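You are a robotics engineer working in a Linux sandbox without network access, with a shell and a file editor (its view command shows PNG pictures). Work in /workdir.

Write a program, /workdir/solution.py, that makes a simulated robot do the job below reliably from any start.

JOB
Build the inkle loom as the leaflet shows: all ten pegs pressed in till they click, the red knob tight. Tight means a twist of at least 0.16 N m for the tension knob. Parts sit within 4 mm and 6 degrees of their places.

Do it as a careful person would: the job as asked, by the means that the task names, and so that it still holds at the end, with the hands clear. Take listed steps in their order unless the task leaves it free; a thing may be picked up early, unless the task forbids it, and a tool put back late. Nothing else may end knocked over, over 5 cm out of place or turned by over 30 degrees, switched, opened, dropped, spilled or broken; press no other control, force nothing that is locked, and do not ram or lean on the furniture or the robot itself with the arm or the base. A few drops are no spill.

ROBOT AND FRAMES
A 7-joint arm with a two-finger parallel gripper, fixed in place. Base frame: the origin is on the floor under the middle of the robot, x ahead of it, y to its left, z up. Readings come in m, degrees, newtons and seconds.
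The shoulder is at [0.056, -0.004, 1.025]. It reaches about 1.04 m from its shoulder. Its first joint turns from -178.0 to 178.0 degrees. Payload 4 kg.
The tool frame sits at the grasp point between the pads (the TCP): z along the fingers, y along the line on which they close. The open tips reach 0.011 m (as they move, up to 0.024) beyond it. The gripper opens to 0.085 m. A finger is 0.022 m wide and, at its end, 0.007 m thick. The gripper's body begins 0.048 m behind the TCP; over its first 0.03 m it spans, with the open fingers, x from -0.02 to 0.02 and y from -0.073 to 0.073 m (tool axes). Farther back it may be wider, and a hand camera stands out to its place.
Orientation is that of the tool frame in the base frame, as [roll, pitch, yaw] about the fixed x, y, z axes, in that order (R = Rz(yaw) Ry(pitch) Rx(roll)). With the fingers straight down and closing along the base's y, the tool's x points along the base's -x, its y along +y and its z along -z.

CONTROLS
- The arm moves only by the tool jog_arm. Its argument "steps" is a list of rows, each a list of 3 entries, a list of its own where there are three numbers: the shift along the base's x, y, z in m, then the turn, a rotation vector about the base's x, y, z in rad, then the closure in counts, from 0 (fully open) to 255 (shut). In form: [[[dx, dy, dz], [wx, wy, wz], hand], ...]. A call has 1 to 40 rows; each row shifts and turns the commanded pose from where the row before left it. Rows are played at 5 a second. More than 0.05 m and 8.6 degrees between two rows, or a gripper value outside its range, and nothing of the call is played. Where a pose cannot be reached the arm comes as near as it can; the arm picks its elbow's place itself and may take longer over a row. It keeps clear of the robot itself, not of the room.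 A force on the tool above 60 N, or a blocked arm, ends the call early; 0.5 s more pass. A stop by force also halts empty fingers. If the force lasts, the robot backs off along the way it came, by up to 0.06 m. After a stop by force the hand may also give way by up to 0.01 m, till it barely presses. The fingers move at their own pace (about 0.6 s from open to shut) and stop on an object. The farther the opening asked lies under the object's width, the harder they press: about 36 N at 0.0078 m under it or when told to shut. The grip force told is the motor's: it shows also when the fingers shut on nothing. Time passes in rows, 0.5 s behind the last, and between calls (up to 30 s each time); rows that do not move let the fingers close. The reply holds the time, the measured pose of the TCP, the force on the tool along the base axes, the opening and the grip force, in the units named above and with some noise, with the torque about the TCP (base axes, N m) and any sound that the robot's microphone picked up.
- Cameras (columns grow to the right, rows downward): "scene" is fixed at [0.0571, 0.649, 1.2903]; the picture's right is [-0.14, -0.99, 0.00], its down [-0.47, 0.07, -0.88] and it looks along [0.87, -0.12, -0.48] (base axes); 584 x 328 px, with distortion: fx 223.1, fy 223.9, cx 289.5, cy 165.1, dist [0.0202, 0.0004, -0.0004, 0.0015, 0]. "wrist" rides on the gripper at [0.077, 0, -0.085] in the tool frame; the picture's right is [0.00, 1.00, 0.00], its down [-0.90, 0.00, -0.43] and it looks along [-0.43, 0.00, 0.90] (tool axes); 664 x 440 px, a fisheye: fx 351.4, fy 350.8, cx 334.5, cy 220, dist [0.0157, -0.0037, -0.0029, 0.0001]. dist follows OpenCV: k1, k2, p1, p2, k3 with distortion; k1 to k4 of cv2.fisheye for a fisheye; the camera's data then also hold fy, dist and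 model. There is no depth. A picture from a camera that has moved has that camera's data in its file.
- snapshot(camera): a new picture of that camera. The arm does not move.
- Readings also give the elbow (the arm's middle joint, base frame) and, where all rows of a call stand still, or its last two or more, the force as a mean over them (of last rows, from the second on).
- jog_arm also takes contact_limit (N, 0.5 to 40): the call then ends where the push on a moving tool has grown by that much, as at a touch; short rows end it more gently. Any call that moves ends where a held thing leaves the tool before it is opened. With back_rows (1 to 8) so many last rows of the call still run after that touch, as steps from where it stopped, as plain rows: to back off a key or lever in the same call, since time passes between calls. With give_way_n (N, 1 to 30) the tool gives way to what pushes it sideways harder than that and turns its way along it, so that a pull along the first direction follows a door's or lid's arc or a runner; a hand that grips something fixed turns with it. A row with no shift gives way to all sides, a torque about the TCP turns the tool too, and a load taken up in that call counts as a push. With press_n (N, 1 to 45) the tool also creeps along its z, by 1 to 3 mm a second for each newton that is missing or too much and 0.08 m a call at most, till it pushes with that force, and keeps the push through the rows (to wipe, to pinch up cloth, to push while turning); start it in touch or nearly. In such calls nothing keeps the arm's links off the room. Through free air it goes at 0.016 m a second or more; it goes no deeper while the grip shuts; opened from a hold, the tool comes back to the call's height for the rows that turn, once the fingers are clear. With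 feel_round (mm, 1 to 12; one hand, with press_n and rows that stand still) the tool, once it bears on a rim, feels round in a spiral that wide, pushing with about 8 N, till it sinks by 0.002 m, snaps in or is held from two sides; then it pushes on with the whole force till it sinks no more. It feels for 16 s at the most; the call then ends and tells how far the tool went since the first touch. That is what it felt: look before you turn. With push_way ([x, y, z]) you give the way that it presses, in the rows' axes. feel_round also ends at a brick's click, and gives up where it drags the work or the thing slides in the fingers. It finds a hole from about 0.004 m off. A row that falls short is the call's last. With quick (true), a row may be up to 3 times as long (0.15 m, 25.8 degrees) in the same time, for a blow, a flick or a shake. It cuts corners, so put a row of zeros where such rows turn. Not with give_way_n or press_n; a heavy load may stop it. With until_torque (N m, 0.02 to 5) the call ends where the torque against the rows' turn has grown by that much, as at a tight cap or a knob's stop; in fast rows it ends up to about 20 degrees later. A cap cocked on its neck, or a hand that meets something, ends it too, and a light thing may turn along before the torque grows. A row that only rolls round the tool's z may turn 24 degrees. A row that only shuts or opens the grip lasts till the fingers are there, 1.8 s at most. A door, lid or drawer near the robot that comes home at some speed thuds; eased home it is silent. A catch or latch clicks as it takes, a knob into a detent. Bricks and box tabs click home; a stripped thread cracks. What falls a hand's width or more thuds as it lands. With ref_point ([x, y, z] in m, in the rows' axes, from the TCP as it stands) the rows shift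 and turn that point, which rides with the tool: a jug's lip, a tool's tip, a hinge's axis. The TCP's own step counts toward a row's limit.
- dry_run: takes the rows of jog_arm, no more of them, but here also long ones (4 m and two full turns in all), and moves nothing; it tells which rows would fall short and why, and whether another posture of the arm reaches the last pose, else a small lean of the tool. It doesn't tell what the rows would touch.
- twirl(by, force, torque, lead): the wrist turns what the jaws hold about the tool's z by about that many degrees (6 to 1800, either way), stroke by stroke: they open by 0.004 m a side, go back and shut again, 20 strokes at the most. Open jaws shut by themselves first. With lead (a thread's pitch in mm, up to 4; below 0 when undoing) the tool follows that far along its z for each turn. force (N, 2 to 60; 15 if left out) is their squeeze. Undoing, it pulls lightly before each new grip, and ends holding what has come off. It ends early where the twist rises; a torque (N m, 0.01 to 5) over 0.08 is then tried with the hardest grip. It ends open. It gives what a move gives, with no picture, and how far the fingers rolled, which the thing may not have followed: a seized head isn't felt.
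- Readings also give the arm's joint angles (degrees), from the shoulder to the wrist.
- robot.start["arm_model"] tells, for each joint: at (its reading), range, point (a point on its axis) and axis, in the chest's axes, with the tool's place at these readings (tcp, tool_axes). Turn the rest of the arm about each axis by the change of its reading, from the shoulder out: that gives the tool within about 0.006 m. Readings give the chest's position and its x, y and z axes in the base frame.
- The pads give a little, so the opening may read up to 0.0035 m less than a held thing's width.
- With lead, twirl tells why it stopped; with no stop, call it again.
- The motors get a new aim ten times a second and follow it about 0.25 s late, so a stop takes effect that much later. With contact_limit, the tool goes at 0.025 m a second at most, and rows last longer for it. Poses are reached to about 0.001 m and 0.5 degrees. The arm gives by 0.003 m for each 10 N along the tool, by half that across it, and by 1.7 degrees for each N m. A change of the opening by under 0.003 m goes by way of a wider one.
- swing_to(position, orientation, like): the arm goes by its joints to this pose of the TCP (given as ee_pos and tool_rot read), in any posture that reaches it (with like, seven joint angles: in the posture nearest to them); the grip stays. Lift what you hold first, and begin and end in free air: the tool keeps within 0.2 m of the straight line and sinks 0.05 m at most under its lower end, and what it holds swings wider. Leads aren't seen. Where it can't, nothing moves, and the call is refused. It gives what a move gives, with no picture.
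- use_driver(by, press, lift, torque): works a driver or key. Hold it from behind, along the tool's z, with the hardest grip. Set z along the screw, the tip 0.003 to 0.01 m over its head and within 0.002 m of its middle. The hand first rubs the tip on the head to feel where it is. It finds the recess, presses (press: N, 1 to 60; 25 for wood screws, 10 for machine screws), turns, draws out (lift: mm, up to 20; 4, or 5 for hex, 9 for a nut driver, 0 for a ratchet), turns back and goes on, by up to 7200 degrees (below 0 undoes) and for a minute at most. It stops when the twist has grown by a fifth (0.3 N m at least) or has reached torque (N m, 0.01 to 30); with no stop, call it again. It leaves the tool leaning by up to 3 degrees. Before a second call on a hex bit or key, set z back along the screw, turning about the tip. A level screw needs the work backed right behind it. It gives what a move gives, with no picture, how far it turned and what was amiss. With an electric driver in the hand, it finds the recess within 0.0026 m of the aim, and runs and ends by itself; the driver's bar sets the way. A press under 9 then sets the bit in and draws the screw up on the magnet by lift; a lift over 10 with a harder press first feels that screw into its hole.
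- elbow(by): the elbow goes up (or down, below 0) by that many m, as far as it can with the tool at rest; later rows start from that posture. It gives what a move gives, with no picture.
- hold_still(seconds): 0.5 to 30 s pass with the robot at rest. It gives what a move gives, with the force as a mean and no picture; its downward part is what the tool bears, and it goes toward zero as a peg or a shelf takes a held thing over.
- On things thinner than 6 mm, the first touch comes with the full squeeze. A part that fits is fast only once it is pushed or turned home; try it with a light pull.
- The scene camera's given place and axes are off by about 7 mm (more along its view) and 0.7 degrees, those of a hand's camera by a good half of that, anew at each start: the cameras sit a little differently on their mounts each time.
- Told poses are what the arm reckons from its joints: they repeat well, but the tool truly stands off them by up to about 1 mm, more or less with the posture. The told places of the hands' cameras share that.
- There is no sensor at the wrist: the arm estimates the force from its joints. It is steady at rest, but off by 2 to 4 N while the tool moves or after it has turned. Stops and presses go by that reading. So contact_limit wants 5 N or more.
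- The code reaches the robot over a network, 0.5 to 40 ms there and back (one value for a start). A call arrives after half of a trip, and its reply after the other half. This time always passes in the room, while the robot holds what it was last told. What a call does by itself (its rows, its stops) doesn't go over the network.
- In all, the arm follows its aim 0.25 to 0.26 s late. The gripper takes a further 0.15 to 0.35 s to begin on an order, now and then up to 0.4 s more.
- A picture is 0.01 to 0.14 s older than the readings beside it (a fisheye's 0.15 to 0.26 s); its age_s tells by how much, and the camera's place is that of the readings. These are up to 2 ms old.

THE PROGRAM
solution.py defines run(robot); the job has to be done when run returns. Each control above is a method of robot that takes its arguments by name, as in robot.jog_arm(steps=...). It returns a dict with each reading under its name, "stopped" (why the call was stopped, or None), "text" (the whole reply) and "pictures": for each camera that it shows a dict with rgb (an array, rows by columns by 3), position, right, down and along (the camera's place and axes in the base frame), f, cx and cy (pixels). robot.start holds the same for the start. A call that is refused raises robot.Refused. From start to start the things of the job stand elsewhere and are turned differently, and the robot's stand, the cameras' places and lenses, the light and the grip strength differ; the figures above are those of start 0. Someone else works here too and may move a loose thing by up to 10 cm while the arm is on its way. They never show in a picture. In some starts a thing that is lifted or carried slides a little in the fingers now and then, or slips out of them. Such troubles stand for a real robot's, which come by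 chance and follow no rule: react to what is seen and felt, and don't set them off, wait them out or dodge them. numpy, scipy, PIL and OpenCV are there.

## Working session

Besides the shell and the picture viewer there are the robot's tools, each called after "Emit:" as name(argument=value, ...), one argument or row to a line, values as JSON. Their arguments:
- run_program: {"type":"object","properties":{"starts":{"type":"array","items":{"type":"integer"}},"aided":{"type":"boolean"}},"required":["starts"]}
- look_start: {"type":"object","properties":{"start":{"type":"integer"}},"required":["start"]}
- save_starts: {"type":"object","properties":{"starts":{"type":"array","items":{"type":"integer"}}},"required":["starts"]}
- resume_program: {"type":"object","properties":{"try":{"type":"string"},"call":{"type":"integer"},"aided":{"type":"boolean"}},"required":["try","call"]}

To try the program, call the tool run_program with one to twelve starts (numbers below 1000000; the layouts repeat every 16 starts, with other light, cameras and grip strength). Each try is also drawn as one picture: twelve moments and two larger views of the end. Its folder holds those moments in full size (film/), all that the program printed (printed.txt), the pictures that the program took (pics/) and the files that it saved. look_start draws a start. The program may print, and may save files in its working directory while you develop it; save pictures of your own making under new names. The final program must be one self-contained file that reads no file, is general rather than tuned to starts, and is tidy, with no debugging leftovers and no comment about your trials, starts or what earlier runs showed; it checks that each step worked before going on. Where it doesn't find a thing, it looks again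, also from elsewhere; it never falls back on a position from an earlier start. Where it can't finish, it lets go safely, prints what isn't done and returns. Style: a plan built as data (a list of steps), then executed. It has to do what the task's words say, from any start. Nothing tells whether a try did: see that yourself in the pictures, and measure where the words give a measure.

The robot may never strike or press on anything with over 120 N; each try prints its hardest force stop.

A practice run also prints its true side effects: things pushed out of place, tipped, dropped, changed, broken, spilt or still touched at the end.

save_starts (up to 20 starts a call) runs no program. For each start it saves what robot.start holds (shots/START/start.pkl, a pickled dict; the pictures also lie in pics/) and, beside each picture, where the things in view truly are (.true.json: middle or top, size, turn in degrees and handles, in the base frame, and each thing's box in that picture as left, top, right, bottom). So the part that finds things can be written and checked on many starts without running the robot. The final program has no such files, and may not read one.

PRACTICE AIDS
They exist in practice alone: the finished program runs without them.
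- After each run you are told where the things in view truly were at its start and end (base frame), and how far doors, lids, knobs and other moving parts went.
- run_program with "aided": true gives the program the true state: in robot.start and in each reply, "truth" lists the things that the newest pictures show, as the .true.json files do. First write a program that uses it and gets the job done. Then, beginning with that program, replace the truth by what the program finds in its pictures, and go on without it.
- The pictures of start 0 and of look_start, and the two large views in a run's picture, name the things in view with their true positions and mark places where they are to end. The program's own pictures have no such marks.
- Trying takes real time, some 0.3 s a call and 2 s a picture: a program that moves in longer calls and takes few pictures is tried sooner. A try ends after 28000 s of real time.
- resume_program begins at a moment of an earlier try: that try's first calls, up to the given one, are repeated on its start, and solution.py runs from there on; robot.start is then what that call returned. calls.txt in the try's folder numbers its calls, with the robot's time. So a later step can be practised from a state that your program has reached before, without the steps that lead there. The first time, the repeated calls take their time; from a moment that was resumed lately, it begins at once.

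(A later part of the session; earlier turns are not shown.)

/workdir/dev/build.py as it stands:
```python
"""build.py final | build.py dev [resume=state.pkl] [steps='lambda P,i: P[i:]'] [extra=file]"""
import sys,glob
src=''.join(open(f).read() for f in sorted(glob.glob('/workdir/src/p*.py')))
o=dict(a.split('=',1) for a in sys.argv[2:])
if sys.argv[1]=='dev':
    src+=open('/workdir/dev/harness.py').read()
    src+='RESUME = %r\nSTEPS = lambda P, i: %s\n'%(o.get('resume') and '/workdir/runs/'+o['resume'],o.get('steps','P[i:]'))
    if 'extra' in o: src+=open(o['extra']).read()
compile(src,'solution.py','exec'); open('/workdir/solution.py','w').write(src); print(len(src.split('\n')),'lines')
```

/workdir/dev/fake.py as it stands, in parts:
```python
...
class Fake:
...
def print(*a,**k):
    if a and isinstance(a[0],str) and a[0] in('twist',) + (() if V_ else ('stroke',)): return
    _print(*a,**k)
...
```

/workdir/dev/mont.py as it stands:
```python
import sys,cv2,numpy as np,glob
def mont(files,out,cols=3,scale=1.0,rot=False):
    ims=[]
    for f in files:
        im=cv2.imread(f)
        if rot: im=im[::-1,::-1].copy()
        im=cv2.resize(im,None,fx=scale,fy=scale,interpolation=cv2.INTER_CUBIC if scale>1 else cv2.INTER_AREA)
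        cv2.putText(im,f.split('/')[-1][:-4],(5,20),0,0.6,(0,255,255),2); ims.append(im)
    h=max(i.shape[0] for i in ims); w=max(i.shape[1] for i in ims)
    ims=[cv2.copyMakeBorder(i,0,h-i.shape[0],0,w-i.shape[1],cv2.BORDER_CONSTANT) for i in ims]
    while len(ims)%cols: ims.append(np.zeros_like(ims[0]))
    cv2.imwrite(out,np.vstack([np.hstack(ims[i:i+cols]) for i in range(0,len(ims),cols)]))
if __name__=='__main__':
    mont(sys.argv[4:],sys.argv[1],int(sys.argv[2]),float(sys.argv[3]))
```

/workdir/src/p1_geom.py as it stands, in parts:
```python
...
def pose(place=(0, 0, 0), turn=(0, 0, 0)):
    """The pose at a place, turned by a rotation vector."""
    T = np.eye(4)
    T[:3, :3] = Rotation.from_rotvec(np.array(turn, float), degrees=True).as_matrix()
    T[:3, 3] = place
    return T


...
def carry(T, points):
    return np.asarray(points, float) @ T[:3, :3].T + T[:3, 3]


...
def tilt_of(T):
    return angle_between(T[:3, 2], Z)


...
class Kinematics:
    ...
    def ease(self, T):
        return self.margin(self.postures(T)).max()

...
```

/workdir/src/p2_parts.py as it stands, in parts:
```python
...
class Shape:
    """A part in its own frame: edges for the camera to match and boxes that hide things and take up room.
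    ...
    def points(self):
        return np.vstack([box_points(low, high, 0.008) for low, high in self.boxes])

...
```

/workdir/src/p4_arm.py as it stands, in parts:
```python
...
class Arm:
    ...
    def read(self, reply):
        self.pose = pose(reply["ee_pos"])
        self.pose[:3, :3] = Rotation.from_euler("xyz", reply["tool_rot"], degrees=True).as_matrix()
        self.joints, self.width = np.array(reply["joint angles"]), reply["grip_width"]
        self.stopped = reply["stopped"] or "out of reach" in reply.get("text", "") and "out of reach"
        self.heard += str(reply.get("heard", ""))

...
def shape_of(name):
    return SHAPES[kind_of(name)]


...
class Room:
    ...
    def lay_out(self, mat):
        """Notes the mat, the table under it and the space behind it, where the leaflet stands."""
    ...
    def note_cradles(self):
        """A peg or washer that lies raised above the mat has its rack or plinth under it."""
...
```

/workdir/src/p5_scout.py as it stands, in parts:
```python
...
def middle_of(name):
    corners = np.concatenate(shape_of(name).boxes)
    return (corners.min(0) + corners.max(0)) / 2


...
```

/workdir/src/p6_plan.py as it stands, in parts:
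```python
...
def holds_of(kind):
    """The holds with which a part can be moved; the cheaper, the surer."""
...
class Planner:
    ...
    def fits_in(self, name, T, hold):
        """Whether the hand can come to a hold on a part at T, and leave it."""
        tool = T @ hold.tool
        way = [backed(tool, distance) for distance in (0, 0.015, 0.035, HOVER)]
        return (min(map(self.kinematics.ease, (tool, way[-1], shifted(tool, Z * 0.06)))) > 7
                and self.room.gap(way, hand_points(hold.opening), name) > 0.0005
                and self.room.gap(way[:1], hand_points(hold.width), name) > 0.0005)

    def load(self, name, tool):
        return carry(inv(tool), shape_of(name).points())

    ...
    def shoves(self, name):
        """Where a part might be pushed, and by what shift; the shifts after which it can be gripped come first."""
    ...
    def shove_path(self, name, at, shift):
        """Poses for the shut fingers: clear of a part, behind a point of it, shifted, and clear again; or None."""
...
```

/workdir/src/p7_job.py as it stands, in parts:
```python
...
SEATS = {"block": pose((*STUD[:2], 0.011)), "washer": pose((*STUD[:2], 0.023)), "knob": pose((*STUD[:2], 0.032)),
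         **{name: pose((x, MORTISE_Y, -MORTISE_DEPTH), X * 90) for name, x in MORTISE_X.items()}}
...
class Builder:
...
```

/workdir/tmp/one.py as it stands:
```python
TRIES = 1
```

Emit:
run_program(
  starts=[316,317,318,319,320,321],
)

```text
start 316: the program ran to its end; ended at 1037 s after 704 calls; force stops 0; side effects: none; picture: runs/063_start316/film.png
truly, at the start (base frame, m): short post middle [0.682, 0.14, 0.758], turned -142.0 degrees; tall post middle [0.893, 0.115, 0.758], turned -88.0 degrees; medium post middle [0.61, 0.059, 0.757], turned -128.0 degrees; tension block middle [0.494, 0.308, 0.762], turned 119.0 degrees; brass washer middle [0.534, 0.237, 0.76], turned -45.0 degrees; warp peg middle [0.258, 0.527, 0.763], turned -45.0 degrees; warp peg middle [0.288, 0.498, 0.763], turned -45.0 degrees; warp peg middle [0.318, 0.468, 0.763], turned -45.0 degrees; warp peg middle [0.347, 0.438, 0.763], turned -45.0 degrees; warp peg middle [0.377, 0.408, 0.763], turned -45.0 degrees; warp peg middle [0.35, 0.619, 0.763], turned -45.0 degrees; warp peg middle [0.38, 0.59, 0.763], turned -45.0 degrees; warp peg middle [0.41, 0.56, 0.763], turned -45.0 degrees; warp peg middle [0.439, 0.53, 0.763], turned -45.0 degrees; warp peg middle [0.469, 0.5, 0.763], turned -45.0 degrees; tension knob middle [0.835, 0.236, 0.759], turned 38.0 degrees
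truly, at the end (base frame, m): short post middle [0.555, 0.46, 0.816], turned -45.0 degrees; tall post middle [0.614, 0.399, 0.876], turned -45.0 degrees; medium post middle [0.744, 0.268, 0.836], turned -45.0 degrees; tension block middle [0.663, 0.311, 0.796], turned -45.0 degrees; warp peg middle [0.716, 0.24, 0.894], turned -46.0 degrees; warp peg middle [0.717, 0.241, 0.813], turned -45.0 degrees; warp peg middle [0.586, 0.371, 0.934], turned -45.0 degrees; warp peg middle [0.587, 0.373, 0.853], turned -45.0 degrees; warp peg middle [0.587, 0.373, 0.813], turned -45.0 degrees; warp peg middle [0.716, 0.24, 0.853], turned -45.0 degrees; warp peg middle [0.585, 0.37, 0.974], turned -45.0 degrees; warp peg middle [0.587, 0.372, 0.893], turned -45.0 degrees; warp peg middle [0.527, 0.433, 0.854], turned -45.0 degrees; warp peg middle [0.527, 0.433, 0.813], turned -45.0 degrees; tension knob middle [0.682, 0.333, 0.817], turned -58.0 degrees; loom base middle [0.636, 0.351, 0.784], turned -45.0 degrees
The loom is built.

start 317: the program ran to its end; ended at 1128 s after 750 calls; force stops 0; side effects: none; picture: runs/063_start317/film.png
truly, at the start (base frame, m): short post middle [0.754, -0.009, 0.758], turned -45.0 degrees; tall post middle [0.899, -0.069, 0.758], turned -45.0 degrees; medium post middle [0.82, -0.046, 0.758], turned -45.0 degrees; tension block middle [0.418, 0.193, 0.762], turned 27.0 degrees; brass washer middle [0.569, 0.131, 0.76], turned -45.0 degrees; warp peg middle [0.294, 0.421, 0.763], turned -45.0 degrees; warp peg middle [0.323, 0.392, 0.763], turned -45.0 degrees; warp peg middle [0.353, 0.362, 0.763], turned -45.0 degrees; warp peg middle [0.383, 0.332, 0.763], turned -45.0 degrees; warp peg middle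 [0.412, 0.302, 0.763], turned -45.0 degrees; warp peg middle [0.386, 0.513, 0.763], turned -45.0 degrees; warp peg middle [0.415, 0.483, 0.763], turned -45.0 degrees; warp peg middle [0.445, 0.454, 0.763], turned -45.0 degrees; warp peg middle [0.475, 0.424, 0.763], turned -45.0 degrees; warp peg middle [0.504, 0.394, 0.763], turned -45.0 degrees; tension knob middle [0.714, 0.055, 0.759], turned 28.0 degrees
truly, at the end (base frame, m): short post middle [0.59, 0.354, 0.816], turned -45.0 degrees; tall post middle [0.648, 0.292, 0.876], turned -45.0 degrees; medium post middle [0.779, 0.161, 0.836], turned -45.0 degrees; tension block middle [0.698, 0.204, 0.796], turned -46.0 degrees; warp peg middle [0.751, 0.134, 0.894], turned -46.0 degrees; warp peg middle [0.752, 0.135, 0.813], turned -45.0 degrees; warp peg middle [0.62, 0.265, 0.934], turned -45.0 degrees; warp peg middle [0.622, 0.266, 0.854], turned -45.0 degrees; warp peg middle [0.622, 0.266, 0.814], turned -45.0 degrees; warp peg middle [0.752, 0.134, 0.853], turned -45.0 degrees; warp peg middle [0.619, 0.264, 0.974], turned -46.0 degrees; warp peg middle [0.621, 0.265, 0.894], turned -45.0 degrees; warp peg middle [0.562, 0.326, 0.854], turned -45.0 degrees; warp peg middle [0.562, 0.326, 0.814], turned -45.0 degrees; tension knob middle [0.717, 0.226, 0.817], turned -89.0 degrees; loom base middle [0.671, 0.244, 0.784], turned -45.0 degrees
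put the washer on the stud: a move was cut short (out of reach)
The loom is built.

start 318: the program ran to its end; ended at 715 s after 468 calls; force stops 0; side effects: none; picture: runs/063_start318/film.png
truly, at the start (base frame, m): short post middle [0.853, -0.027, 0.758], turned -33.0 degrees; tall post middle [1.007, -0.14, 0.758], turned -44.0 degrees; medium post middle [0.733, -0.122, 0.758], turned 51.0 degrees; tension block middle [0.563, 0.1, 0.762], turned -128.0 degrees; brass washer middle [0.605, 0.025, 0.76], turned -45.0 degrees; warp peg middle [0.329, 0.315, 0.763], turned -45.0 degrees; warp peg middle [0.359, 0.285, 0.763], turned -45.0 degrees; warp peg middle [0.389, 0.256, 0.763], turned -45.0 degrees; warp peg middle [0.418, 0.226, 0.763], turned -45.0 degrees; warp peg middle [0.448, 0.196, 0.763], turned -45.0 degrees; warp peg middle [0.421, 0.407, 0.763], turned -45.0 degrees; warp peg middle [0.451, 0.377, 0.763], turned -45.0 degrees; warp peg middle [0.48, 0.348, 0.763], turned -45.0 degrees; warp peg middle [0.51, 0.318, 0.763], turned -45.0 degrees; warp peg middle [0.54, 0.288, 0.763], turned -45.0 degrees; tension knob middle [0.543, 0.01, 0.759], turned -161.0 degrees
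truly, at the end (base frame, m): short post middle [0.625, 0.246, 0.816], turned -46.0 degrees; tall post middle [1.007, -0.14, 0.758], turned -44.0 degrees; medium post middle [0.811, 0.05, 0.836], turned -47.0 degrees; tension block middle [0.729, 0.094, 0.796], turned -46.0 degrees; warp peg middle [0.329, 0.315, 0.763], turned -45.0 degrees; warp peg middle [0.359, 0.285, 0.763], turned -45.0 degrees; warp peg middle [0.389, 0.256, 0.763], turned -45.0 degrees; warp peg middle [0.419, 0.226, 0.763], turned -45.0 degrees; warp peg middle [0.448, 0.196, 0.763], turned -45.0 degrees; warp peg middle [0.421, 0.407, 0.763], turned -45.0 degrees; warp peg middle [0.451, 0.377, 0.763], turned -45.0 degrees; warp peg middle [0.481, 0.348, 0.763], turned -45.0 degrees; warp peg middle [0.511, 0.318, 0.763], turned -45.0 degrees; warp peg middle [0.54, 0.288, 0.763], turned -45.0 degrees; tension knob middle [0.749, 0.115, 0.817], turned 107.0 degrees; loom base middle [0.704, 0.134, 0.784], turned -47.0 degrees
put the washer on the stud: a move was cut short (stopped in row 3: the held thing left the tool; the commanded pose is now the measured one)
stand the tall post in its mortise: the tall post lies where it cannot be taken
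stand the tall post in its mortise: the tall post lies where it cannot be taken
stand the tall post in its mortise: the tall post lies where it cannot be taken
stand the tall post in its mortise: the tall post lies where it cannot be taken
stand the tall post in its mortise: the tall post lies where it cannot be taken
Not done: stand the tall post in its mortise; press peg 1 into the short post; press peg 2 into the short post; press peg 1 into the tall post; press peg 2 into the tall post; press peg 3 into the tall post; press peg 4 into the tall post; press peg 5 into the tall post; press peg 1 into the medium post; press peg 2 into the medium post; press peg 3 into the medium post; take the hand clear

start 319: the program ran to its end; ended at 1016 s after 714 calls; force stops 0; side effects: none; picture: runs/063_start319/film.png
truly, at the start (base frame, m): short post middle [0.641, 0.057, 0.758], turned -49.0 degrees; tall post middle [0.9, -0.092, 0.758], turned -104.0 degrees; medium post middle [0.739, -0.119, 0.758], turned 54.0 degrees; tension block middle [0.471, 0.124, 0.762], turned -11.0 degrees; brass washer middle [0.605, 0.096, 0.76], turned -45.0 degrees; warp peg middle [0.329, 0.386, 0.763], turned -45.0 degrees; warp peg middle [0.359, 0.356, 0.763], turned -45.0 degrees; warp peg middle [0.388, 0.326, 0.763], turned -45.0 degrees; warp peg middle [0.418, 0.297, 0.763], turned -45.0 degrees; warp peg middle [0.448, 0.267, 0.763], turned -45.0 degrees; warp peg middle [0.421, 0.478, 0.763], turned -45.0 degrees; warp peg middle [0.451, 0.448, 0.763], turned -45.0 degrees; warp peg middle [0.48, 0.418, 0.763], turned -45.0 degrees; warp peg middle [0.51, 0.389, 0.763], turned -45.0 degrees; warp peg middle [0.54, 0.359, 0.763], turned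 -45.0 degrees; tension knob middle [0.53, 0.188, 0.759], turned -135.0 degrees
truly, at the end (base frame, m): short post middle [0.624, 0.32, 0.816], turned -45.0 degrees; tall post middle [0.683, 0.258, 0.876], turned -45.0 degrees; medium post middle [0.814, 0.127, 0.836], turned -45.0 degrees; tension block middle [0.732, 0.171, 0.796], turned -45.0 degrees; warp peg middle [0.787, 0.1, 0.894], turned -45.0 degrees; warp peg middle [0.788, 0.101, 0.813], turned -46.0 degrees; warp peg middle [0.656, 0.231, 0.933], turned -45.0 degrees; warp peg middle [0.656, 0.231, 0.853], turned -45.0 degrees; warp peg middle [0.657, 0.232, 0.813], turned -45.0 degrees; warp peg middle [0.787, 0.1, 0.853], turned -45.0 degrees; warp peg middle [0.655, 0.23, 0.974], turned -45.0 degrees; warp peg middle [0.656, 0.231, 0.893], turned -45.0 degrees; warp peg middle [0.597, 0.292, 0.854], turned -45.0 degrees; warp peg middle [0.596, 0.292, 0.814], turned -45.0 degrees; tension knob middle [0.752, 0.193, 0.817], turned 118.0 degrees; loom base middle [0.706, 0.21, 0.784], turned -45.0 degrees
The loom is built.

start 320: the program ran to its end; ended at 1129 s after 778 calls; force stops 0; side effects: none; picture: runs/063_start320/film.png
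truly, at the start (base frame, m): short post middle [0.765, -0.069, 0.758], turned -32.0 degrees; tall post middle [0.964, -0.174, 0.756], turned -98.0 degrees; medium post middle [0.855, -0.081, 0.758], turned -45.0 degrees; tension block middle [0.47, 0.158, 0.762], turned 76.0 degrees; brass washer middle [0.605, 0.096, 0.76], turned -45.0 degrees; warp peg middle [0.329, 0.386, 0.763], turned -45.0 degrees; warp peg middle [0.359, 0.356, 0.763], turned -45.0 degrees; warp peg middle [0.388, 0.326, 0.763], turned -45.0 degrees; warp peg middle [0.418, 0.297, 0.763], turned -45.0 degrees; warp peg middle [0.448, 0.267, 0.763], turned -45.0 degrees; warp peg middle [0.421, 0.478, 0.763], turned -45.0 degrees; warp peg middle [0.451, 0.448, 0.763], turned -45.0 degrees; warp peg middle [0.48, 0.418, 0.763], turned -45.0 degrees; warp peg middle [0.51, 0.389, 0.763], turned -45.0 degrees; warp peg middle [0.54, 0.359, 0.763], turned -45.0 degrees; tension knob middle [0.657, -0.062, 0.753], turned -57.0 degrees
truly, at the end (base frame, m): short post middle [0.624, 0.321, 0.816], turned -45.0 degrees; tall post middle [0.683, 0.26, 0.876], turned -45.0 degrees; medium post middle [0.813, 0.129, 0.836], turned -45.0 degrees; tension block middle [0.732, 0.171, 0.796], turned -45.0 degrees; warp peg middle [0.785, 0.101, 0.894], turned -46.0 degrees; warp peg middle [0.787, 0.103, 0.813], turned -46.0 degrees; warp peg middle [0.655, 0.232, 0.933], turned -45.0 degrees; warp peg middle [0.656, 0.233, 0.853], turned -45.0 degrees; warp peg middle [0.657, 0.234, 0.813], turned -45.0 degrees; warp peg middle [0.786, 0.102, 0.853], turned -46.0 degrees; warp peg middle [0.654, 0.232, 0.973], turned -45.0 degrees; warp peg middle [0.655, 0.232, 0.893], turned -45.0 degrees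; warp peg middle [0.596, 0.294, 0.854], turned -45.0 degrees; warp peg middle [0.597, 0.294, 0.814], turned -45.0 degrees; tension knob middle [0.751, 0.194, 0.817], turned 179.0 degrees; loom base middle [0.706, 0.212, 0.784], turned -45.0 degrees
The loom is built.

start 321: the program ran to its end; ended at 1063 s after 697 calls; force stops 0; side effects: none; picture: runs/063_start321/film.png
truly, at the start (base frame, m): short post middle [0.684, -0.009, 0.758], turned -45.0 degrees; tall post middle [0.801, -0.136, 0.758], turned -23.0 degrees; medium post middle [0.749, -0.046, 0.758], turned -45.0 degrees; tension block middle [0.417, 0.104, 0.762], turned 20.0 degrees; brass washer middle [0.498, 0.131, 0.76], turned -45.0 degrees; warp peg middle [0.223, 0.421, 0.763], turned -45.0 degrees; warp peg middle [0.253, 0.391, 0.763], turned -45.0 degrees; warp peg middle [0.282, 0.362, 0.763], turned -45.0 degrees; warp peg middle [0.312, 0.332, 0.763], turned -45.0 degrees; warp peg middle [0.342, 0.302, 0.763], turned -45.0 degrees; warp peg middle [0.315, 0.513, 0.763], turned -45.0 degrees; warp peg middle [0.345, 0.483, 0.763], turned -45.0 degrees; warp peg middle [0.374, 0.454, 0.763], turned -45.0 degrees; warp peg middle [0.404, 0.424, 0.763], turned -45.0 degrees; warp peg middle [0.434, 0.394, 0.763], turned -45.0 degrees; tension knob middle [0.525, 0.034, 0.759], turned 26.0 degrees
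truly, at the end (base frame, m): short post middle [0.518, 0.354, 0.816], turned -45.0 degrees; tall post middle [0.577, 0.293, 0.876], turned -45.0 degrees; medium post middle [0.709, 0.164, 0.836], turned -45.0 degrees; tension block middle [0.626, 0.206, 0.796], turned -45.0 degrees; warp peg middle [0.682, 0.136, 0.893], turned -45.0 degrees; warp peg middle [0.683, 0.137, 0.813], turned -45.0 degrees; warp peg middle [0.549, 0.265, 0.934], turned -45.0 degrees; warp peg middle [0.55, 0.266, 0.854], turned -45.0 degrees; warp peg middle [0.551, 0.267, 0.814], turned -44.0 degrees; warp peg middle [0.681, 0.136, 0.853], turned -44.0 degrees; warp peg middle [0.548, 0.264, 0.973], turned -45.0 degrees; warp peg middle [0.55, 0.266, 0.894], turned -45.0 degrees; warp peg middle [0.49, 0.326, 0.854], turned -45.0 degrees; warp peg middle [0.491, 0.327, 0.814], turned -45.0 degrees; tension knob middle [0.646, 0.228, 0.817], turned -99.0 degrees; loom base middle [0.6, 0.245, 0.784], turned -45.0 degrees
The loom is built.
```

Emit:
save_starts(
  starts=[318],
)

```text
shots/318: start.pkl, pics/000_scene.true.json, pics/000_wrist.true.json
```

View /workdir/runs/063_start318/film.png

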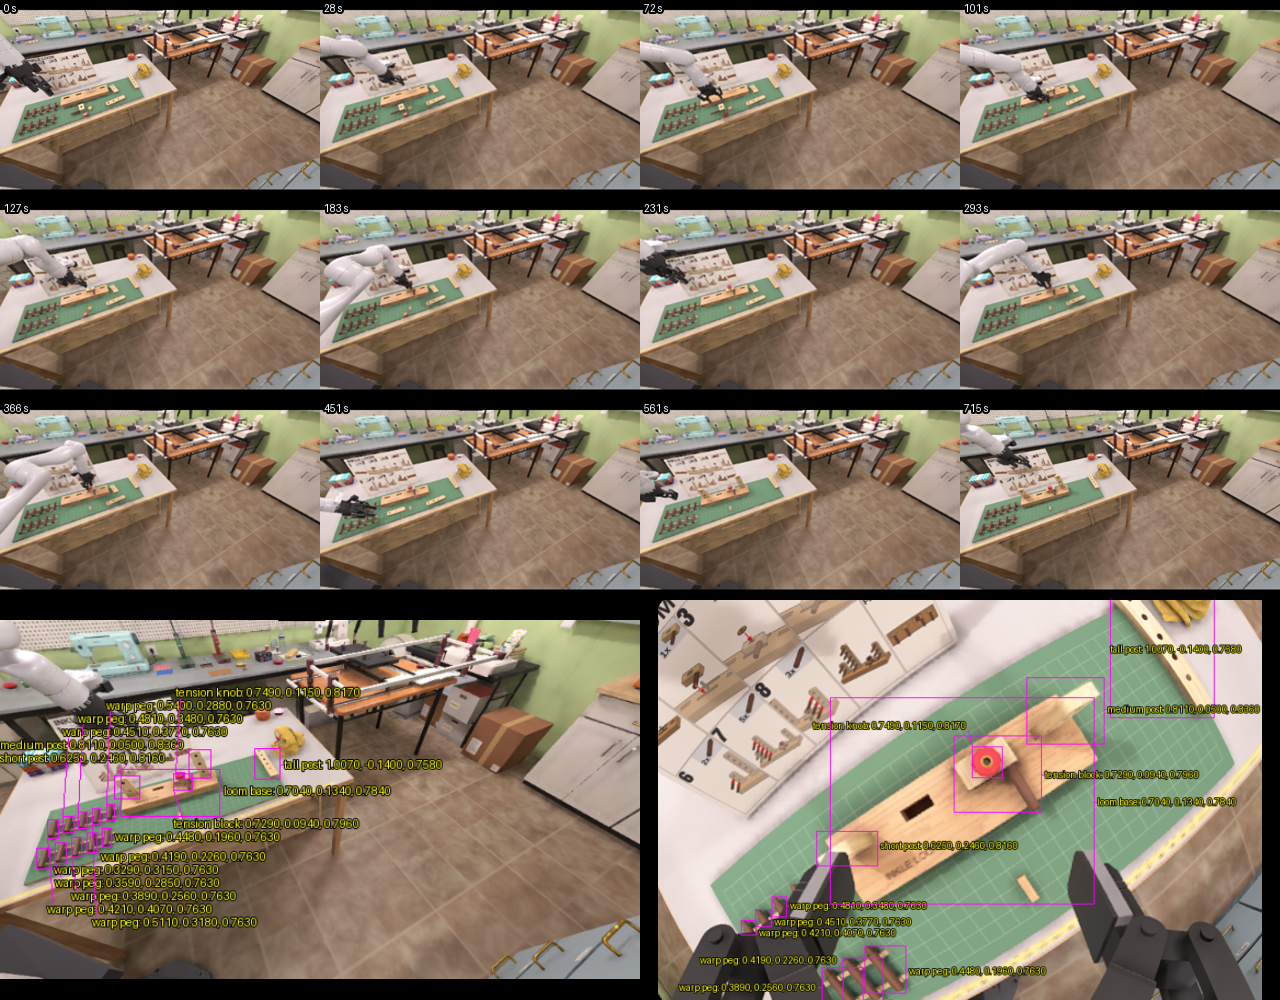

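```bash
cd /workdir; sed -n 40,100p dev/fake.py | cut -c1-260; ls runs | grep -E "start(14|30|46|62|78|94|110|126|206|222|238|254)$"; ls runs/063_start318 runs/063_start318/pics | head -30; ls runs/063_start318/pics | wc -l
```

```text
        assert 1<=len(steps)<=40
        for d,w,h in steps:
            assert norm(d)<=0.05 and np.degrees(norm(w))<=(25.8 if kw.get('quick') else 8.6),(d,w)
            s.T=turned(shifted(s.T,d),s.T[:3,3]+d,np.degrees(w))
            for share in (0.34,0.5,1,1):
                tools,J=s.k.forward(s.q); turn=np.cross(tools[:,:3,:3],s.T[:3,:3],axis=-2).sum(-1)/2
                e=np.c_[s.T[:3,3]-tools[:,:3,3],turn][...,None]*share; Jt=J.transpose(0,2,1)
                s.q+=np.degrees(Jt@np.linalg.solve(J@Jt+1e-6*np.eye(6),e))[...,0]
            m=s.k.margin(s.q[0]); s.worst=min(s.worst,m)
            if m<-3: print('   LIMIT',s.q[0].round())
            s.t+=0.2; o=0.0853*(1-h/255)
            if h==255 and s.held is None:
                for n,T in sorted(s.W.items(),key=lambda i:i[0]!='knob'):
                    if norm(carry(T,shape_of(n).points())-carry(s.T,Z*0.018),axis=-1).min()<0.012 and s.w>0.02 and len(steps)==1:
                        P=carry(inv(s.T)@T,box_points(*shape_of(n).boxes[0],0.004)); s.held=n,inv(s.T)@T; s.w=np.ptp(P[:,1]) if n not in('knob','washer') else {'knob':0.031,'washer':0.026}[n]; break
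            if h<255 and s.held: s.held=None
            if s.held: s.W[s.held[0]]=s.T@s.held[1]
            else: s.w=o
        s.t+=0.5+(1.1 if len(steps)==1 and abs(o-getattr(s,'o',0))>0.003 else 0); s.o=o
        return s.reply(**({'heard':'snap'} if s.held and s.b.held and 'peg' in s.held[0] and any(n in POST_LENGTH and abs(carry(inv(T),s.W[s.held[0]][:3,3])[2]-0.0075)<0.0015 for n,T in s.W.items()) else {}))
    def swing_to(s,position,orientation,like):
        s.T=pose(position); s.T[:3,:3]=Rotation.from_euler('xyz',orientation,degrees=True).as_matrix()
        q=np.array([like]); path=s.k.forward(np.linspace(s.q[0],q[0],20))[0]
        P=path[:,:3,3]; d=unit(P[-1]-P[0]); dev=norm((P-P[0])-np.outer(((P-P[0])@d).clip(0,norm(P[-1]-P[0])),d),axis=-1).max()
        if V_: print('   swing',s.q[0].round(),q[0].round(),'dev %.2f sink %.2f'%(dev,min(P[0,2],P[-1,2])-P[:,2].min()))
        s.t+=np.abs(q-s.q).max()/20+1; s.q=q; s.swings+=1; return s.reply()
def picture(self):
    r=self.robot; r.t+=0.7; r.pics+=1; return type('P',(),dict(tool=self.pose,b=r.b,width=self.width))
Arm.picture=picture
def glimpse(self):
    r=self.arm.robot; self.pilot.look(r.base[:3,3]-0.08*V,0.47,ahead=15); return r.base
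Scout.glimpse_base=glimpse
def fit(shape,start,*a,**k): return Fit(start,1,100)
def knob_spin(p,T): return -min(p.b.wound,2275)
def recognise(self,name,pictures,around,span,count=1,anyhow=False):
    kind=kind_of(name)
    W=self.arm.robot.W
    c=[T for n,T in W.items() if kind_of(n)==kind and T[2,3]<0.78]
    return sorted(c,key=lambda T:norm(carry(T,middle_of(kind))-around))[:count]
Scout.recognise=recognise
_drag=Builder.drag
def drag(self,name):
    _print('   drag',name,norm(carry(self.room.loose[name],middle_of(name))-self.arm.kinematics.shoulder).round(2)); _drag(self,name); r=self.arm.robot; r.drags+=1; T=r.W[name]; L=POST_LENGTH.get(name,0)
    ends=carry(T,[(0,0,0),(0,L,0)]); i=norm(ends-r.k.shoulder,axis=-1).argmin(); a=ends[i]-0.10*self.arm.outward(ends[i]); d=unit((ends[1-i]-a)*(1,1,0)) if L else Y
    a[2]=0.751+REST_HEIGHT[kind_of(name)]
    self.room.loose[name]=r.W[name]=frame(a+d*L*i,Z,np.cross(d*(1-2*i),Z))
Builder.drag=drag
_pick=Builder.pick
def pick(self,name,hold,path):
    if V_: print('   pick',name,'tilt',round(180-tilt_of(hold.tool)),'w',hold.width,'cost',round(hold.cost),'len',len(path),'t',round(self.arm.robot.t))
    _pick(self,name,hold,path)
Builder.pick=pick
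_fp=Planner.free_places
def fp(self,name,holds):
    t=time.process_time(); g=_fp(self,name,holds)
    if V_: print('   free',name,len(g),'cpu %.1f'%(time.process_time()-t))
    return g
Planner.free_places=fp
_ch=Planner.choose
def ch(self,name,T,holds,goals,*a):
    t=time.process_time(); g=_ch(self,name,T,holds,goals,*a)
012_start14
013_start14
015_start14
040_start94
042_start110
043_start126
runs/063_start318:
calls.txt
film
film.png
pics
printed.txt
solution.py

runs/063_start318/pics:
000_scene.json
000_scene.png
000_wrist.json
000_wrist.png
004_wrist.json
004_wrist.png
008_wrist.json
008_wrist.png
011_wrist.json
011_wrist.png
015_wrist.json
015_wrist.png
018_wrist.json
018_wrist.png
022_wrist.json
022_wrist.png
025_wrist.json
025_wrist.png
029_wrist.json
029_wrist.png
032_wrist.json
232
```

```bash
cd /workdir; cat > tmp/far.py <<'EOF'
import sys,pickle,time
src=open('/workdir/dev/fake.py').read().split("if __name__")[0]
exec(src); V_=False
def setup(lay):
    r=Fake(lay); b=r.b=Builder(r); room=b.room
    room.base=r.base; room.lay_out(r.base@pose((0,-0.05,-0.034))); room.loose=dict(r.W); room.note_cradles()
    for n in ('block','washer','knob','short post','medium post'): room.fitted[n]=SEATS[n]; del room.loose[n]
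    return b
if __name__=='__main__':
  for lay in map(int,sys.argv[1:]):
    b=setup(lay); room=b.room; P=b.planner; name='tall post'; T=room.loose[name]; K=b.arm.kinematics
    print(lay,'shoulder',K.shoulder,'mid',carry(T,middle_of(name)),'on mat',carry(inv(room.mat)@T,[(0,0,0),(0,0.234,0)]))
    print(' holds',sum(P.fits_in(name,T,h) for h in holds_of(name)), 'best ease',max(K.ease(T@h.tool) for h in holds_of(name)))
    t=time.process_time();n=0
    for at,sh in P.shoves(name):
        p=P.shove_path(name,at,sh); n+=1
        if n==1 or p: print(' ',n,at,sh,p and (p[1][:3,3],p[1][:3,2],[round(K.ease(q)) for q in p]),'%.1f'%(time.process_time()-t))
        if p: break
    print(' n',n)
EOF
ls shots | tr '\n' ' '; python3 tmp/far.py 318 14; sed -n '/class Kinematics/,$p' src/p1_geom.py
```

```text
0 1 10 11 12 129 13 14 15 2 200 201 202 203 204 205 206 207 208 209 210 211 212 213 214 215 216 217 218 219 220 221 222 223 224 225 226 227 228 229 230 231 232 233 234 235 236 237 238 239 240 241 242 243 244 245 246 247 248 249 250 251 252 253 254 255 256 257 258 3 318 4 5 6 7 8 9 318 shoulder [0.06  0.    1.025] mid [ 1.007 -0.14   0.758] on mat [[ 0.413 -0.049  0.007]
 [ 0.409  0.185  0.007]]
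 holds 0 best ease -13.39603020798696
  1 [ 0.93  -0.196  0.764] [-0.116  0.029  0.   ] (array([ 0.974, -0.207,  0.775]), array([ 0.819, -0.219, -0.53 ]), [33, 21, 25, 35]) 0.1
 n 1
14 shoulder [0.06  0.    1.025] mid [ 1.007 -0.14   0.758] on mat [[ 0.413 -0.049  0.007]
 [ 0.409  0.185  0.007]]
 holds 0 best ease -13.396005387532963
  1 [ 0.93  -0.196  0.764] [-0.117  0.029  0.   ] (array([ 0.974, -0.207,  0.775]), array([ 0.819, -0.219, -0.53 ]), [33, 21, 25, 35]) 0.1
 n 1
class Kinematics:
    """Tells where the joints go, so that moves can be chosen that keep off their limits."""

    SWIVELS = np.array([0, 20, -20, 40, -40, 60, -60])

    def __init__(self, start):
        model = start["arm_model"]
        self.points = np.array(model["point"]) + start["chest position"]
        self.axes, self.at, self.limits = unit(model["axis"]), np.array(model["at"]), np.array(model["range"])
        self.tool = pose(np.add(model["tcp"], start["chest position"]))
        self.tool[:3, :3] = np.transpose(model["tool_axes"])
        self.shoulder = np.r_[self.points[0, :2], self.points[1, 2]]
        self.upper, self.fore, self.hand = norm(
            np.diff([self.shoulder, self.points[3], self.points[5], self.tool[:3, 3]], axis=0), axis=-1)

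    def forward(self, joints):
        """The tool's poses and Jacobians for rows of joint angles."""
        chain, points, axes = np.tile(np.eye(4), (len(joints), 1, 1)), [], []
        turns = Rotation.from_rotvec(((joints - self.at)[..., None] * self.axes).reshape(-1, 3), degrees=True)
        links = np.tile(np.eye(4), (len(joints), 7, 1, 1))
        links[..., :3, :3] = turns.as_matrix().reshape(-1, 7, 3, 3)
        links[..., :3, 3] = self.points - (links[..., :3, :3] @ self.points[..., None])[..., 0]
        for i in range(7):
            points.append(chain[:, :3, :3] @ self.points[i] + chain[:, :3, 3])
            axes.append(chain[:, :3, :3] @ self.axes[i])
            chain = chain @ links[:, i]
        tools, points, axes = chain @ self.tool, np.stack(points, 1), np.stack(axes, 1)
        return tools, np.concatenate([np.cross(axes, tools[:, None, :3, 3] - points), axes], -1).transpose(0, 2, 1)

    def postures(self, T):
        """Joint angles that give a pose, for several swivels of the elbow."""
        swivel = self.SWIVELS[:, None]
        wrist = T[:3, 3] - self.hand * T[:3, 2] - self.shoulder
        line, span = unit(wrist), np.clip(norm(wrist), 0.15, self.upper + self.fore - 1e-5)
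        foot = (self.upper ** 2 - self.fore ** 2 + span ** 2) / (2 * span)
        side = unit(np.cross(Z, line))
        out = cos(swivel) * np.cross(line, side) + sin(swivel) * side
        elbow = foot * line + np.sqrt(self.upper ** 2 - foot ** 2) * out
        upper, fore = unit(elbow), unit(span * line - elbow)
        hinge, level = unit(np.cross(upper, fore)), unit(np.cross(Z, upper))
        M = np.stack([np.cross(hinge, fore), hinge, fore], -2) @ (T[:3, :3] * [-1, -1, 1])
        return np.degrees(np.stack([
            np.arctan2(upper[:, 1], upper[:, 0]), np.arccos(upper[:, 2]),
            np.arctan2((hinge * np.cross(level, upper)).sum(-1), (hinge * level).sum(-1)),
            np.arccos((upper * fore).sum(-1)), -np.arctan2(M[:, 1, 2], M[:, 0, 2]),
            np.arccos(np.clip(M[:, 2, 2], -1, 1)), -np.arctan2(M[:, 2, 1], -M[:, 2, 0])], -1))

    def margin(self, joints):
        """The degrees that joint angles keep from their limits, a stretched arm, a low elbow and a locked wrist."""
        room = np.minimum(joints - self.limits[:, 0], self.limits[:, 1] + (0, 0, 0, 3, 0, 0, 0) - joints).min(-1)
        _, shoulder, _, elbow, forearm, wrist, _ = np.moveaxis(joints, -1, 0)
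        return np.min([room, elbow - 14, 105 - np.abs(shoulder), np.hypot(wrist, np.abs(forearm) - 90) - 10], 0)

    def ease(self, T):
        return self.margin(self.postures(T)).max()

    def follow(self, joints, path):
        """The margins along a path, as pose by posture, when the joints move as little as they can."""
        joints, margins = np.array(joints, float, ndmin=2), []
        for T in path:
            before = joints.copy()
            for share in (0.5, 1):
                tools, J = self.forward(joints)
                turn = np.cross(tools[:, :3, :3], T[:3, :3], axis=-2).sum(-1) / 2
                error = np.c_[T[:3, 3] - tools[:, :3, 3], turn][..., None] * share
                Jt = J.transpose(0, 2, 1)
                joints += np.degrees(Jt @ np.linalg.solve(J @ Jt + 1e-5 * np.eye(6), error))[..., 0]
            margins.append(np.minimum(self.margin(joints), 2 * (32 - np.abs(joints - before).max(-1))))
        return np.array(margins)
```

```bash
cd /workdir; diff <(sed -n '/def shove_path/,/return None/p' tmp/src_bak_058/p6_plan.py) <(sed -n '/def shove_path/,/return None/p' src/p6_plan.py); python3 dev/build.py dev 'steps=[P[0],P[9]]' extra=tmp/one.py
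```

```text
7c7
<         tip[2] = points[norm((points - behind)[:, :2], axis=-1) < 0.01, 2].min() + 0.003
---
>         tip[2] = points[norm((points - behind)[:, :2], axis=-1) < 0.018, 2].min() + 0.002
13c13,14
<             if self.kinematics.ease(hook) < 8 or self.room.gap([hook, shifted(hook, shift)], hand, name) < 0.001:
---
>             if (not self.untried(hook) or self.kinematics.ease(hook) < 8
>                     or self.room.gap([hook, shifted(hook, shift)], hand, name) < 0.001):
1936 lines
```

Emit:
run_program(
  starts=[318],
  aided=true,
)

```text
start 318: the program ran to its end; ended at 111 s after 60 calls; force stops 0; side effects: none; picture: runs/065_start318/film.png
truly, at the start (base frame, m): short post middle [0.853, -0.027, 0.758], turned -33.0 degrees; tall post middle [1.007, -0.14, 0.758], turned -44.0 degrees; medium post middle [0.733, -0.122, 0.758], turned 51.0 degrees; tension block middle [0.563, 0.1, 0.762], turned -128.0 degrees; brass washer middle [0.605, 0.025, 0.76], turned -45.0 degrees; warp peg middle [0.329, 0.315, 0.763], turned -45.0 degrees; warp peg middle [0.359, 0.285, 0.763], turned -45.0 degrees; warp peg middle [0.389, 0.256, 0.763], turned -45.0 degrees; warp peg middle [0.418, 0.226, 0.763], turned -45.0 degrees; warp peg middle [0.448, 0.196, 0.763], turned -45.0 degrees; warp peg middle [0.421, 0.407, 0.763], turned -45.0 degrees; warp peg middle [0.451, 0.377, 0.763], turned -45.0 degrees; warp peg middle [0.48, 0.348, 0.763], turned -45.0 degrees; warp peg middle [0.51, 0.318, 0.763], turned -45.0 degrees; warp peg middle [0.54, 0.288, 0.763], turned -45.0 degrees; tension knob middle [0.543, 0.01, 0.759], turned -161.0 degrees
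truly, at the end (base frame, m): short post middle [0.853, -0.027, 0.758], turned -33.0 degrees; tall post middle [1.007, -0.14, 0.758], turned -44.0 degrees; medium post middle [0.733, -0.122, 0.758], turned 51.0 degrees; tension block middle [0.563, 0.1, 0.762], turned -128.0 degrees; brass washer middle [0.605, 0.025, 0.76], turned -45.0 degrees; warp peg middle [0.329, 0.315, 0.763], turned -45.0 degrees; warp peg middle [0.359, 0.285, 0.763], turned -45.0 degrees; warp peg middle [0.389, 0.256, 0.763], turned -45.0 degrees; warp peg middle [0.418, 0.226, 0.763], turned -45.0 degrees; warp peg middle [0.448, 0.196, 0.763], turned -45.0 degrees; warp peg middle [0.421, 0.407, 0.763], turned -45.0 degrees; warp peg middle [0.451, 0.377, 0.763], turned -45.0 degrees; warp peg middle [0.48, 0.348, 0.763], turned -45.0 degrees; warp peg middle [0.51, 0.318, 0.763], turned -45.0 degrees; warp peg middle [0.54, 0.288, 0.763], turned -45.0 degrees; tension knob middle [0.543, 0.01, 0.759], turned -161.0 degrees
TROUBLE c57 p19 the tall post lies where it cannot be taken
Not done: stand the tall post in its mortise
END t 110.8 calls 60 pics 20 cpu 48
```

```bash
cd /workdir; grep -A3 "recognise.*tall" runs/065_start318/log.txt | cut -c1-200; grep "refit" runs/065_start318/log.txt | cut -c1-200; ls runs/065_start318/*.pkl; cat > tmp/far2.py <<'EOF'
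import sys,pickle,time,glob
src=open('/workdir/dev/fake.py').read().split("if __name__")[0]
exec(src); V_=False
s=pickle.load(open(sys.argv[1],'rb'))
class R:
    start=s['start']
    class Refused(Exception): pass
b=Builder(R); room=b.room; P=b.planner; K=b.arm.kinematics
room.base,room.mat,room.loose,room.fitted=s['base'],s['mat'],s['loose'],s['fitted']
for k,(boxes,T) in s['fixtures'].items():
    sh=Shape(1); sh.boxes=boxes; room.fixtures[k]=sh,T
name='tall post'; T=room.loose[name]
print('on mat',carry(inv(room.mat)@T,[(0,0,0),(0,0.234,0)]),tilt_of(T), carry(inv(room.mat)@T,shape_of(name).points())[:,2].min())
t=time.process_time();n=0
for at,sh in P.shoves(name):
    p=P.shove_path(name,at,sh); n+=1
    if n==1 or p: print(' ',n,at,sh,p and (p[1][:3,3],p[1][:3,2],[round(K.ease(q)) for q in p]),'%.1f'%(time.process_time()-t))
    if p: break
print(n)
EOF
python3 tmp/far2.py runs/065_start318/state_60.pkl
```

```text
  recognise#61 tall post [8, 9, 10, 11, 12] 1 of 1 cpu 2.6
       [411.6  17.6 -25.5]  err [ 0.3 -0.5  3. ] yaw -43.8/-44 tilt 0.0/0
  recognise#108 medium post [8, 9, 10, 11, 12] 1 of 1 cpu 2.4
       [ 204.2 -163.2  -26.5] sup 0.99 err [-0.6 -0.3  2. ] yaw 50.9/51 tilt 4.2/0
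--
  recognise#539 tall post [13, 14] 1 of 1 cpu 1.7
       [412.6  19.6 -33.1] sup 0.79 err [ 1.3  1.4 -4.6] yaw 136.3/-44 tilt 178.4/0
  fit#540 refit tall post [13, 14] sup 0.79 n592 moved [ 0.  0. -0.] [ 0. -0. -0.] err [ 1.3  1.5 -4.6] yaw 136.3/-44 tilt 178.4/0
    c43 t77.5  try_route<travel n18  [ 99.5 460.1 980.9] F [-0.8  0.1  0.9] w85.1 q [ 16   6 -13 120 -22  32  28]   
--
  recognise#592 tall post [15, 16, 17, 18, 19] 1 of 1 cpu 2.7
       [411.3  17.9 -25.3]  err [ 0.  -0.3  3.3] yaw -43.8/-44 tilt 0.0/0
  recognise#639 medium post [15, 16, 17, 18, 19] 1 of 1 cpu 2.4
       [ 204.3 -163.1  -25.9]  err [-0.6 -0.2  2.6] yaw 51.1/51 tilt 0.0/0
  fit#492 refit tall post [13, 14] sup 0.69 n829 moved [ 0.9  1.  -7.2] [ 0.6 -1.3  0.3] err [ 1.2  0.5 -4.2] yaw -43.6/-44 tilt 1.4/0
  fit#540 refit tall post [13, 14] sup 0.79 n592 moved [ 0.  0. -0.] [ 0. -0. -0.] err [ 1.3  1.5 -4.6] yaw 136.3/-44 tilt 178.4/0
  fit#1090 refit base [20] sup 0.99 n518 moved [-0.8  0.7  0.4] [-0. -0.  0.] at [398.9 595.8 786.9] yaw -45.00
runs/065_start318/state_0.pkl
runs/065_start318/state_36.pkl
runs/065_start318/state_60.pkl
runs/065_start318/trace.pkl
on mat [[ 0.414 -0.049  0.009]
 [ 0.409  0.185  0.009]] 0.00011459347208369784 0.0012478451195272059
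  1 [ 0.931 -0.197  0.767] [-0.116  0.029  0.   ] (array([ 0.974, -0.207,  0.778]), array([ 0.819, -0.22 , -0.53 ]), [33, 20, 26, 36]) 0.1
1
```

```bash
cd /workdir; grep -n "pic 1[2345]\b" -B1 runs/065_start318/log.txt | cut -c1-200; ls runs/065_start318/pics/*.png | sed -n 12,18p; python3 dev/mont.py tmp/m.png 2 1.0 $(ls runs/065_start318/pics/*wrist.png | sed -n 12,15p); sed -n '/^def fit/,/^def /p' src/p3_vision.py; sed -n '/^class Fit/,/^def /p' src/p3_vision.py
```

```text
28-    c34 t43.2  try_route<travel n5  [711.1 477.2 983.1] F [-0.2 -0.2  1.4] w85.1 q [ -3  58  35  33 -33  69  10]   
29:    pic 12 off [-0.1  0.3 -0. ] 0.18
--
54-    c37 t61.9  try_route<travel n5  [726.  597.7 877.1] F [ 0.9 -0.2 -0.6] w85.1 q [ 16  70  48  48 -30  30   0]   
55:    pic 13 off [-0.1 -0.   0.1] 0.35
56-    c40 t65.0  try_route<travel n5  [771.2 536.8 876.5] F [-1.3  1.1  1.5] w85.1 q [-18  65  -1  48 -44  31  40]   
57:    pic 14 off [ 0.3 -0.5  0.3] 0.29
--
62-    c43 t77.5  try_route<travel n18  [ 99.5 460.1 980.9] F [-0.8  0.1  0.9] w85.1 q [ 16   6 -13 120 -22  32  28]   
63:    pic 15 off [ 0.1  0.  -0.3] 0.29
runs/065_start318/pics/036_wrist.png
runs/065_start318/pics/039_wrist.png
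runs/065_start318/pics/043_wrist.png
runs/065_start318/pics/047_wrist.png
runs/065_start318/pics/050_wrist.png
runs/065_start318/pics/054_wrist.png
runs/065_start318/pics/057_wrist.png
def fit(shape, start, pictures, slack, reaches=(8, 4, 2, 1), others=(), about=np.eye(4), calibrate=False):
    """Moves a shape from start till its edges lie on those of the pictures.

    slack is how far it is expected to move along and round the axes of about, a frame fixed in the shape. With
    calibrate, the camera's place on its mount is found along with it.
    """
    T, camera = start.copy(), pictures[0].camera
    sway = np.eye(12)
    sway[:3, :3] = sway[3:6, 3:6] = about[:3, :3].T
    sway[:3, 3:6] = about[:3, :3].T @ np.radians(np.cross(np.eye(3), about[:3, 3])).T
    sway /= np.r_[slack, np.multiply((0.004,) * 3 + (0.5,) * 3, 1 if calibrate else 1e-6)][:, None]
    stiffness = sway.T @ sway
    if shape.round_about is not None:
        stiffness[3 + shape.round_about, 3 + shape.round_about] += 1e6
    errors = weights = np.zeros(0)
    for reach in reaches:
        matches = [picture.match(shape, T, reach, others) for picture in pictures]
        weights = np.concatenate([match[3] for match in matches])
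        for width in (reach + 2, reach / 2 + 1, reach / 4 + 0.5, reach / 8 + 0.4):
            parts = [picture.misfit(T, *match[:3]) for picture, match in zip(pictures, matches)]
            errors = np.concatenate([part[0] for part in parts])
            slopes = np.vstack([np.c_[part[1], part[2]] for part in parts])
            trust = weights / (1 + (errors / width) ** 2) ** 2 * 0.3
            moved = inv(start) @ T
            drift = np.r_[moved[:3, 3], turn_between(np.eye(4), moved), np.zeros(6)]
            step = -np.linalg.solve(slopes.T * trust @ slopes + stiffness,
                                    slopes.T * trust @ errors + stiffness @ drift)
            T = T @ pose(step[:3], step[3:6])
            if calibrate:
                camera.correction = camera.correction @ pose(step[6:9], step[9:])
    nearest = min(norm(picture.pose[:3, 3] - T[:3, 3]) for picture in pictures)
    on_edge = np.minimum(1, 3 * weights) * (np.abs(errors) < max(1.2, shape.rough * pictures[0].focus[0] / nearest))
    return Fit(T, on_edge.sum() / max(len(on_edge), 1), len(on_edge))


def knob_spin(picture, T):
class Fit:
    pose: np.ndarray
    support: float
    count: int

    def merit(self):
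        """Edges that were found speak for the pose, and those that were not against it."""
        return self.count * (self.support - 0.5)


def fit(shape, start, pictures, slack, reaches=(8, 4, 2, 1), others=(), about=np.eye(4), calibrate=False):
```

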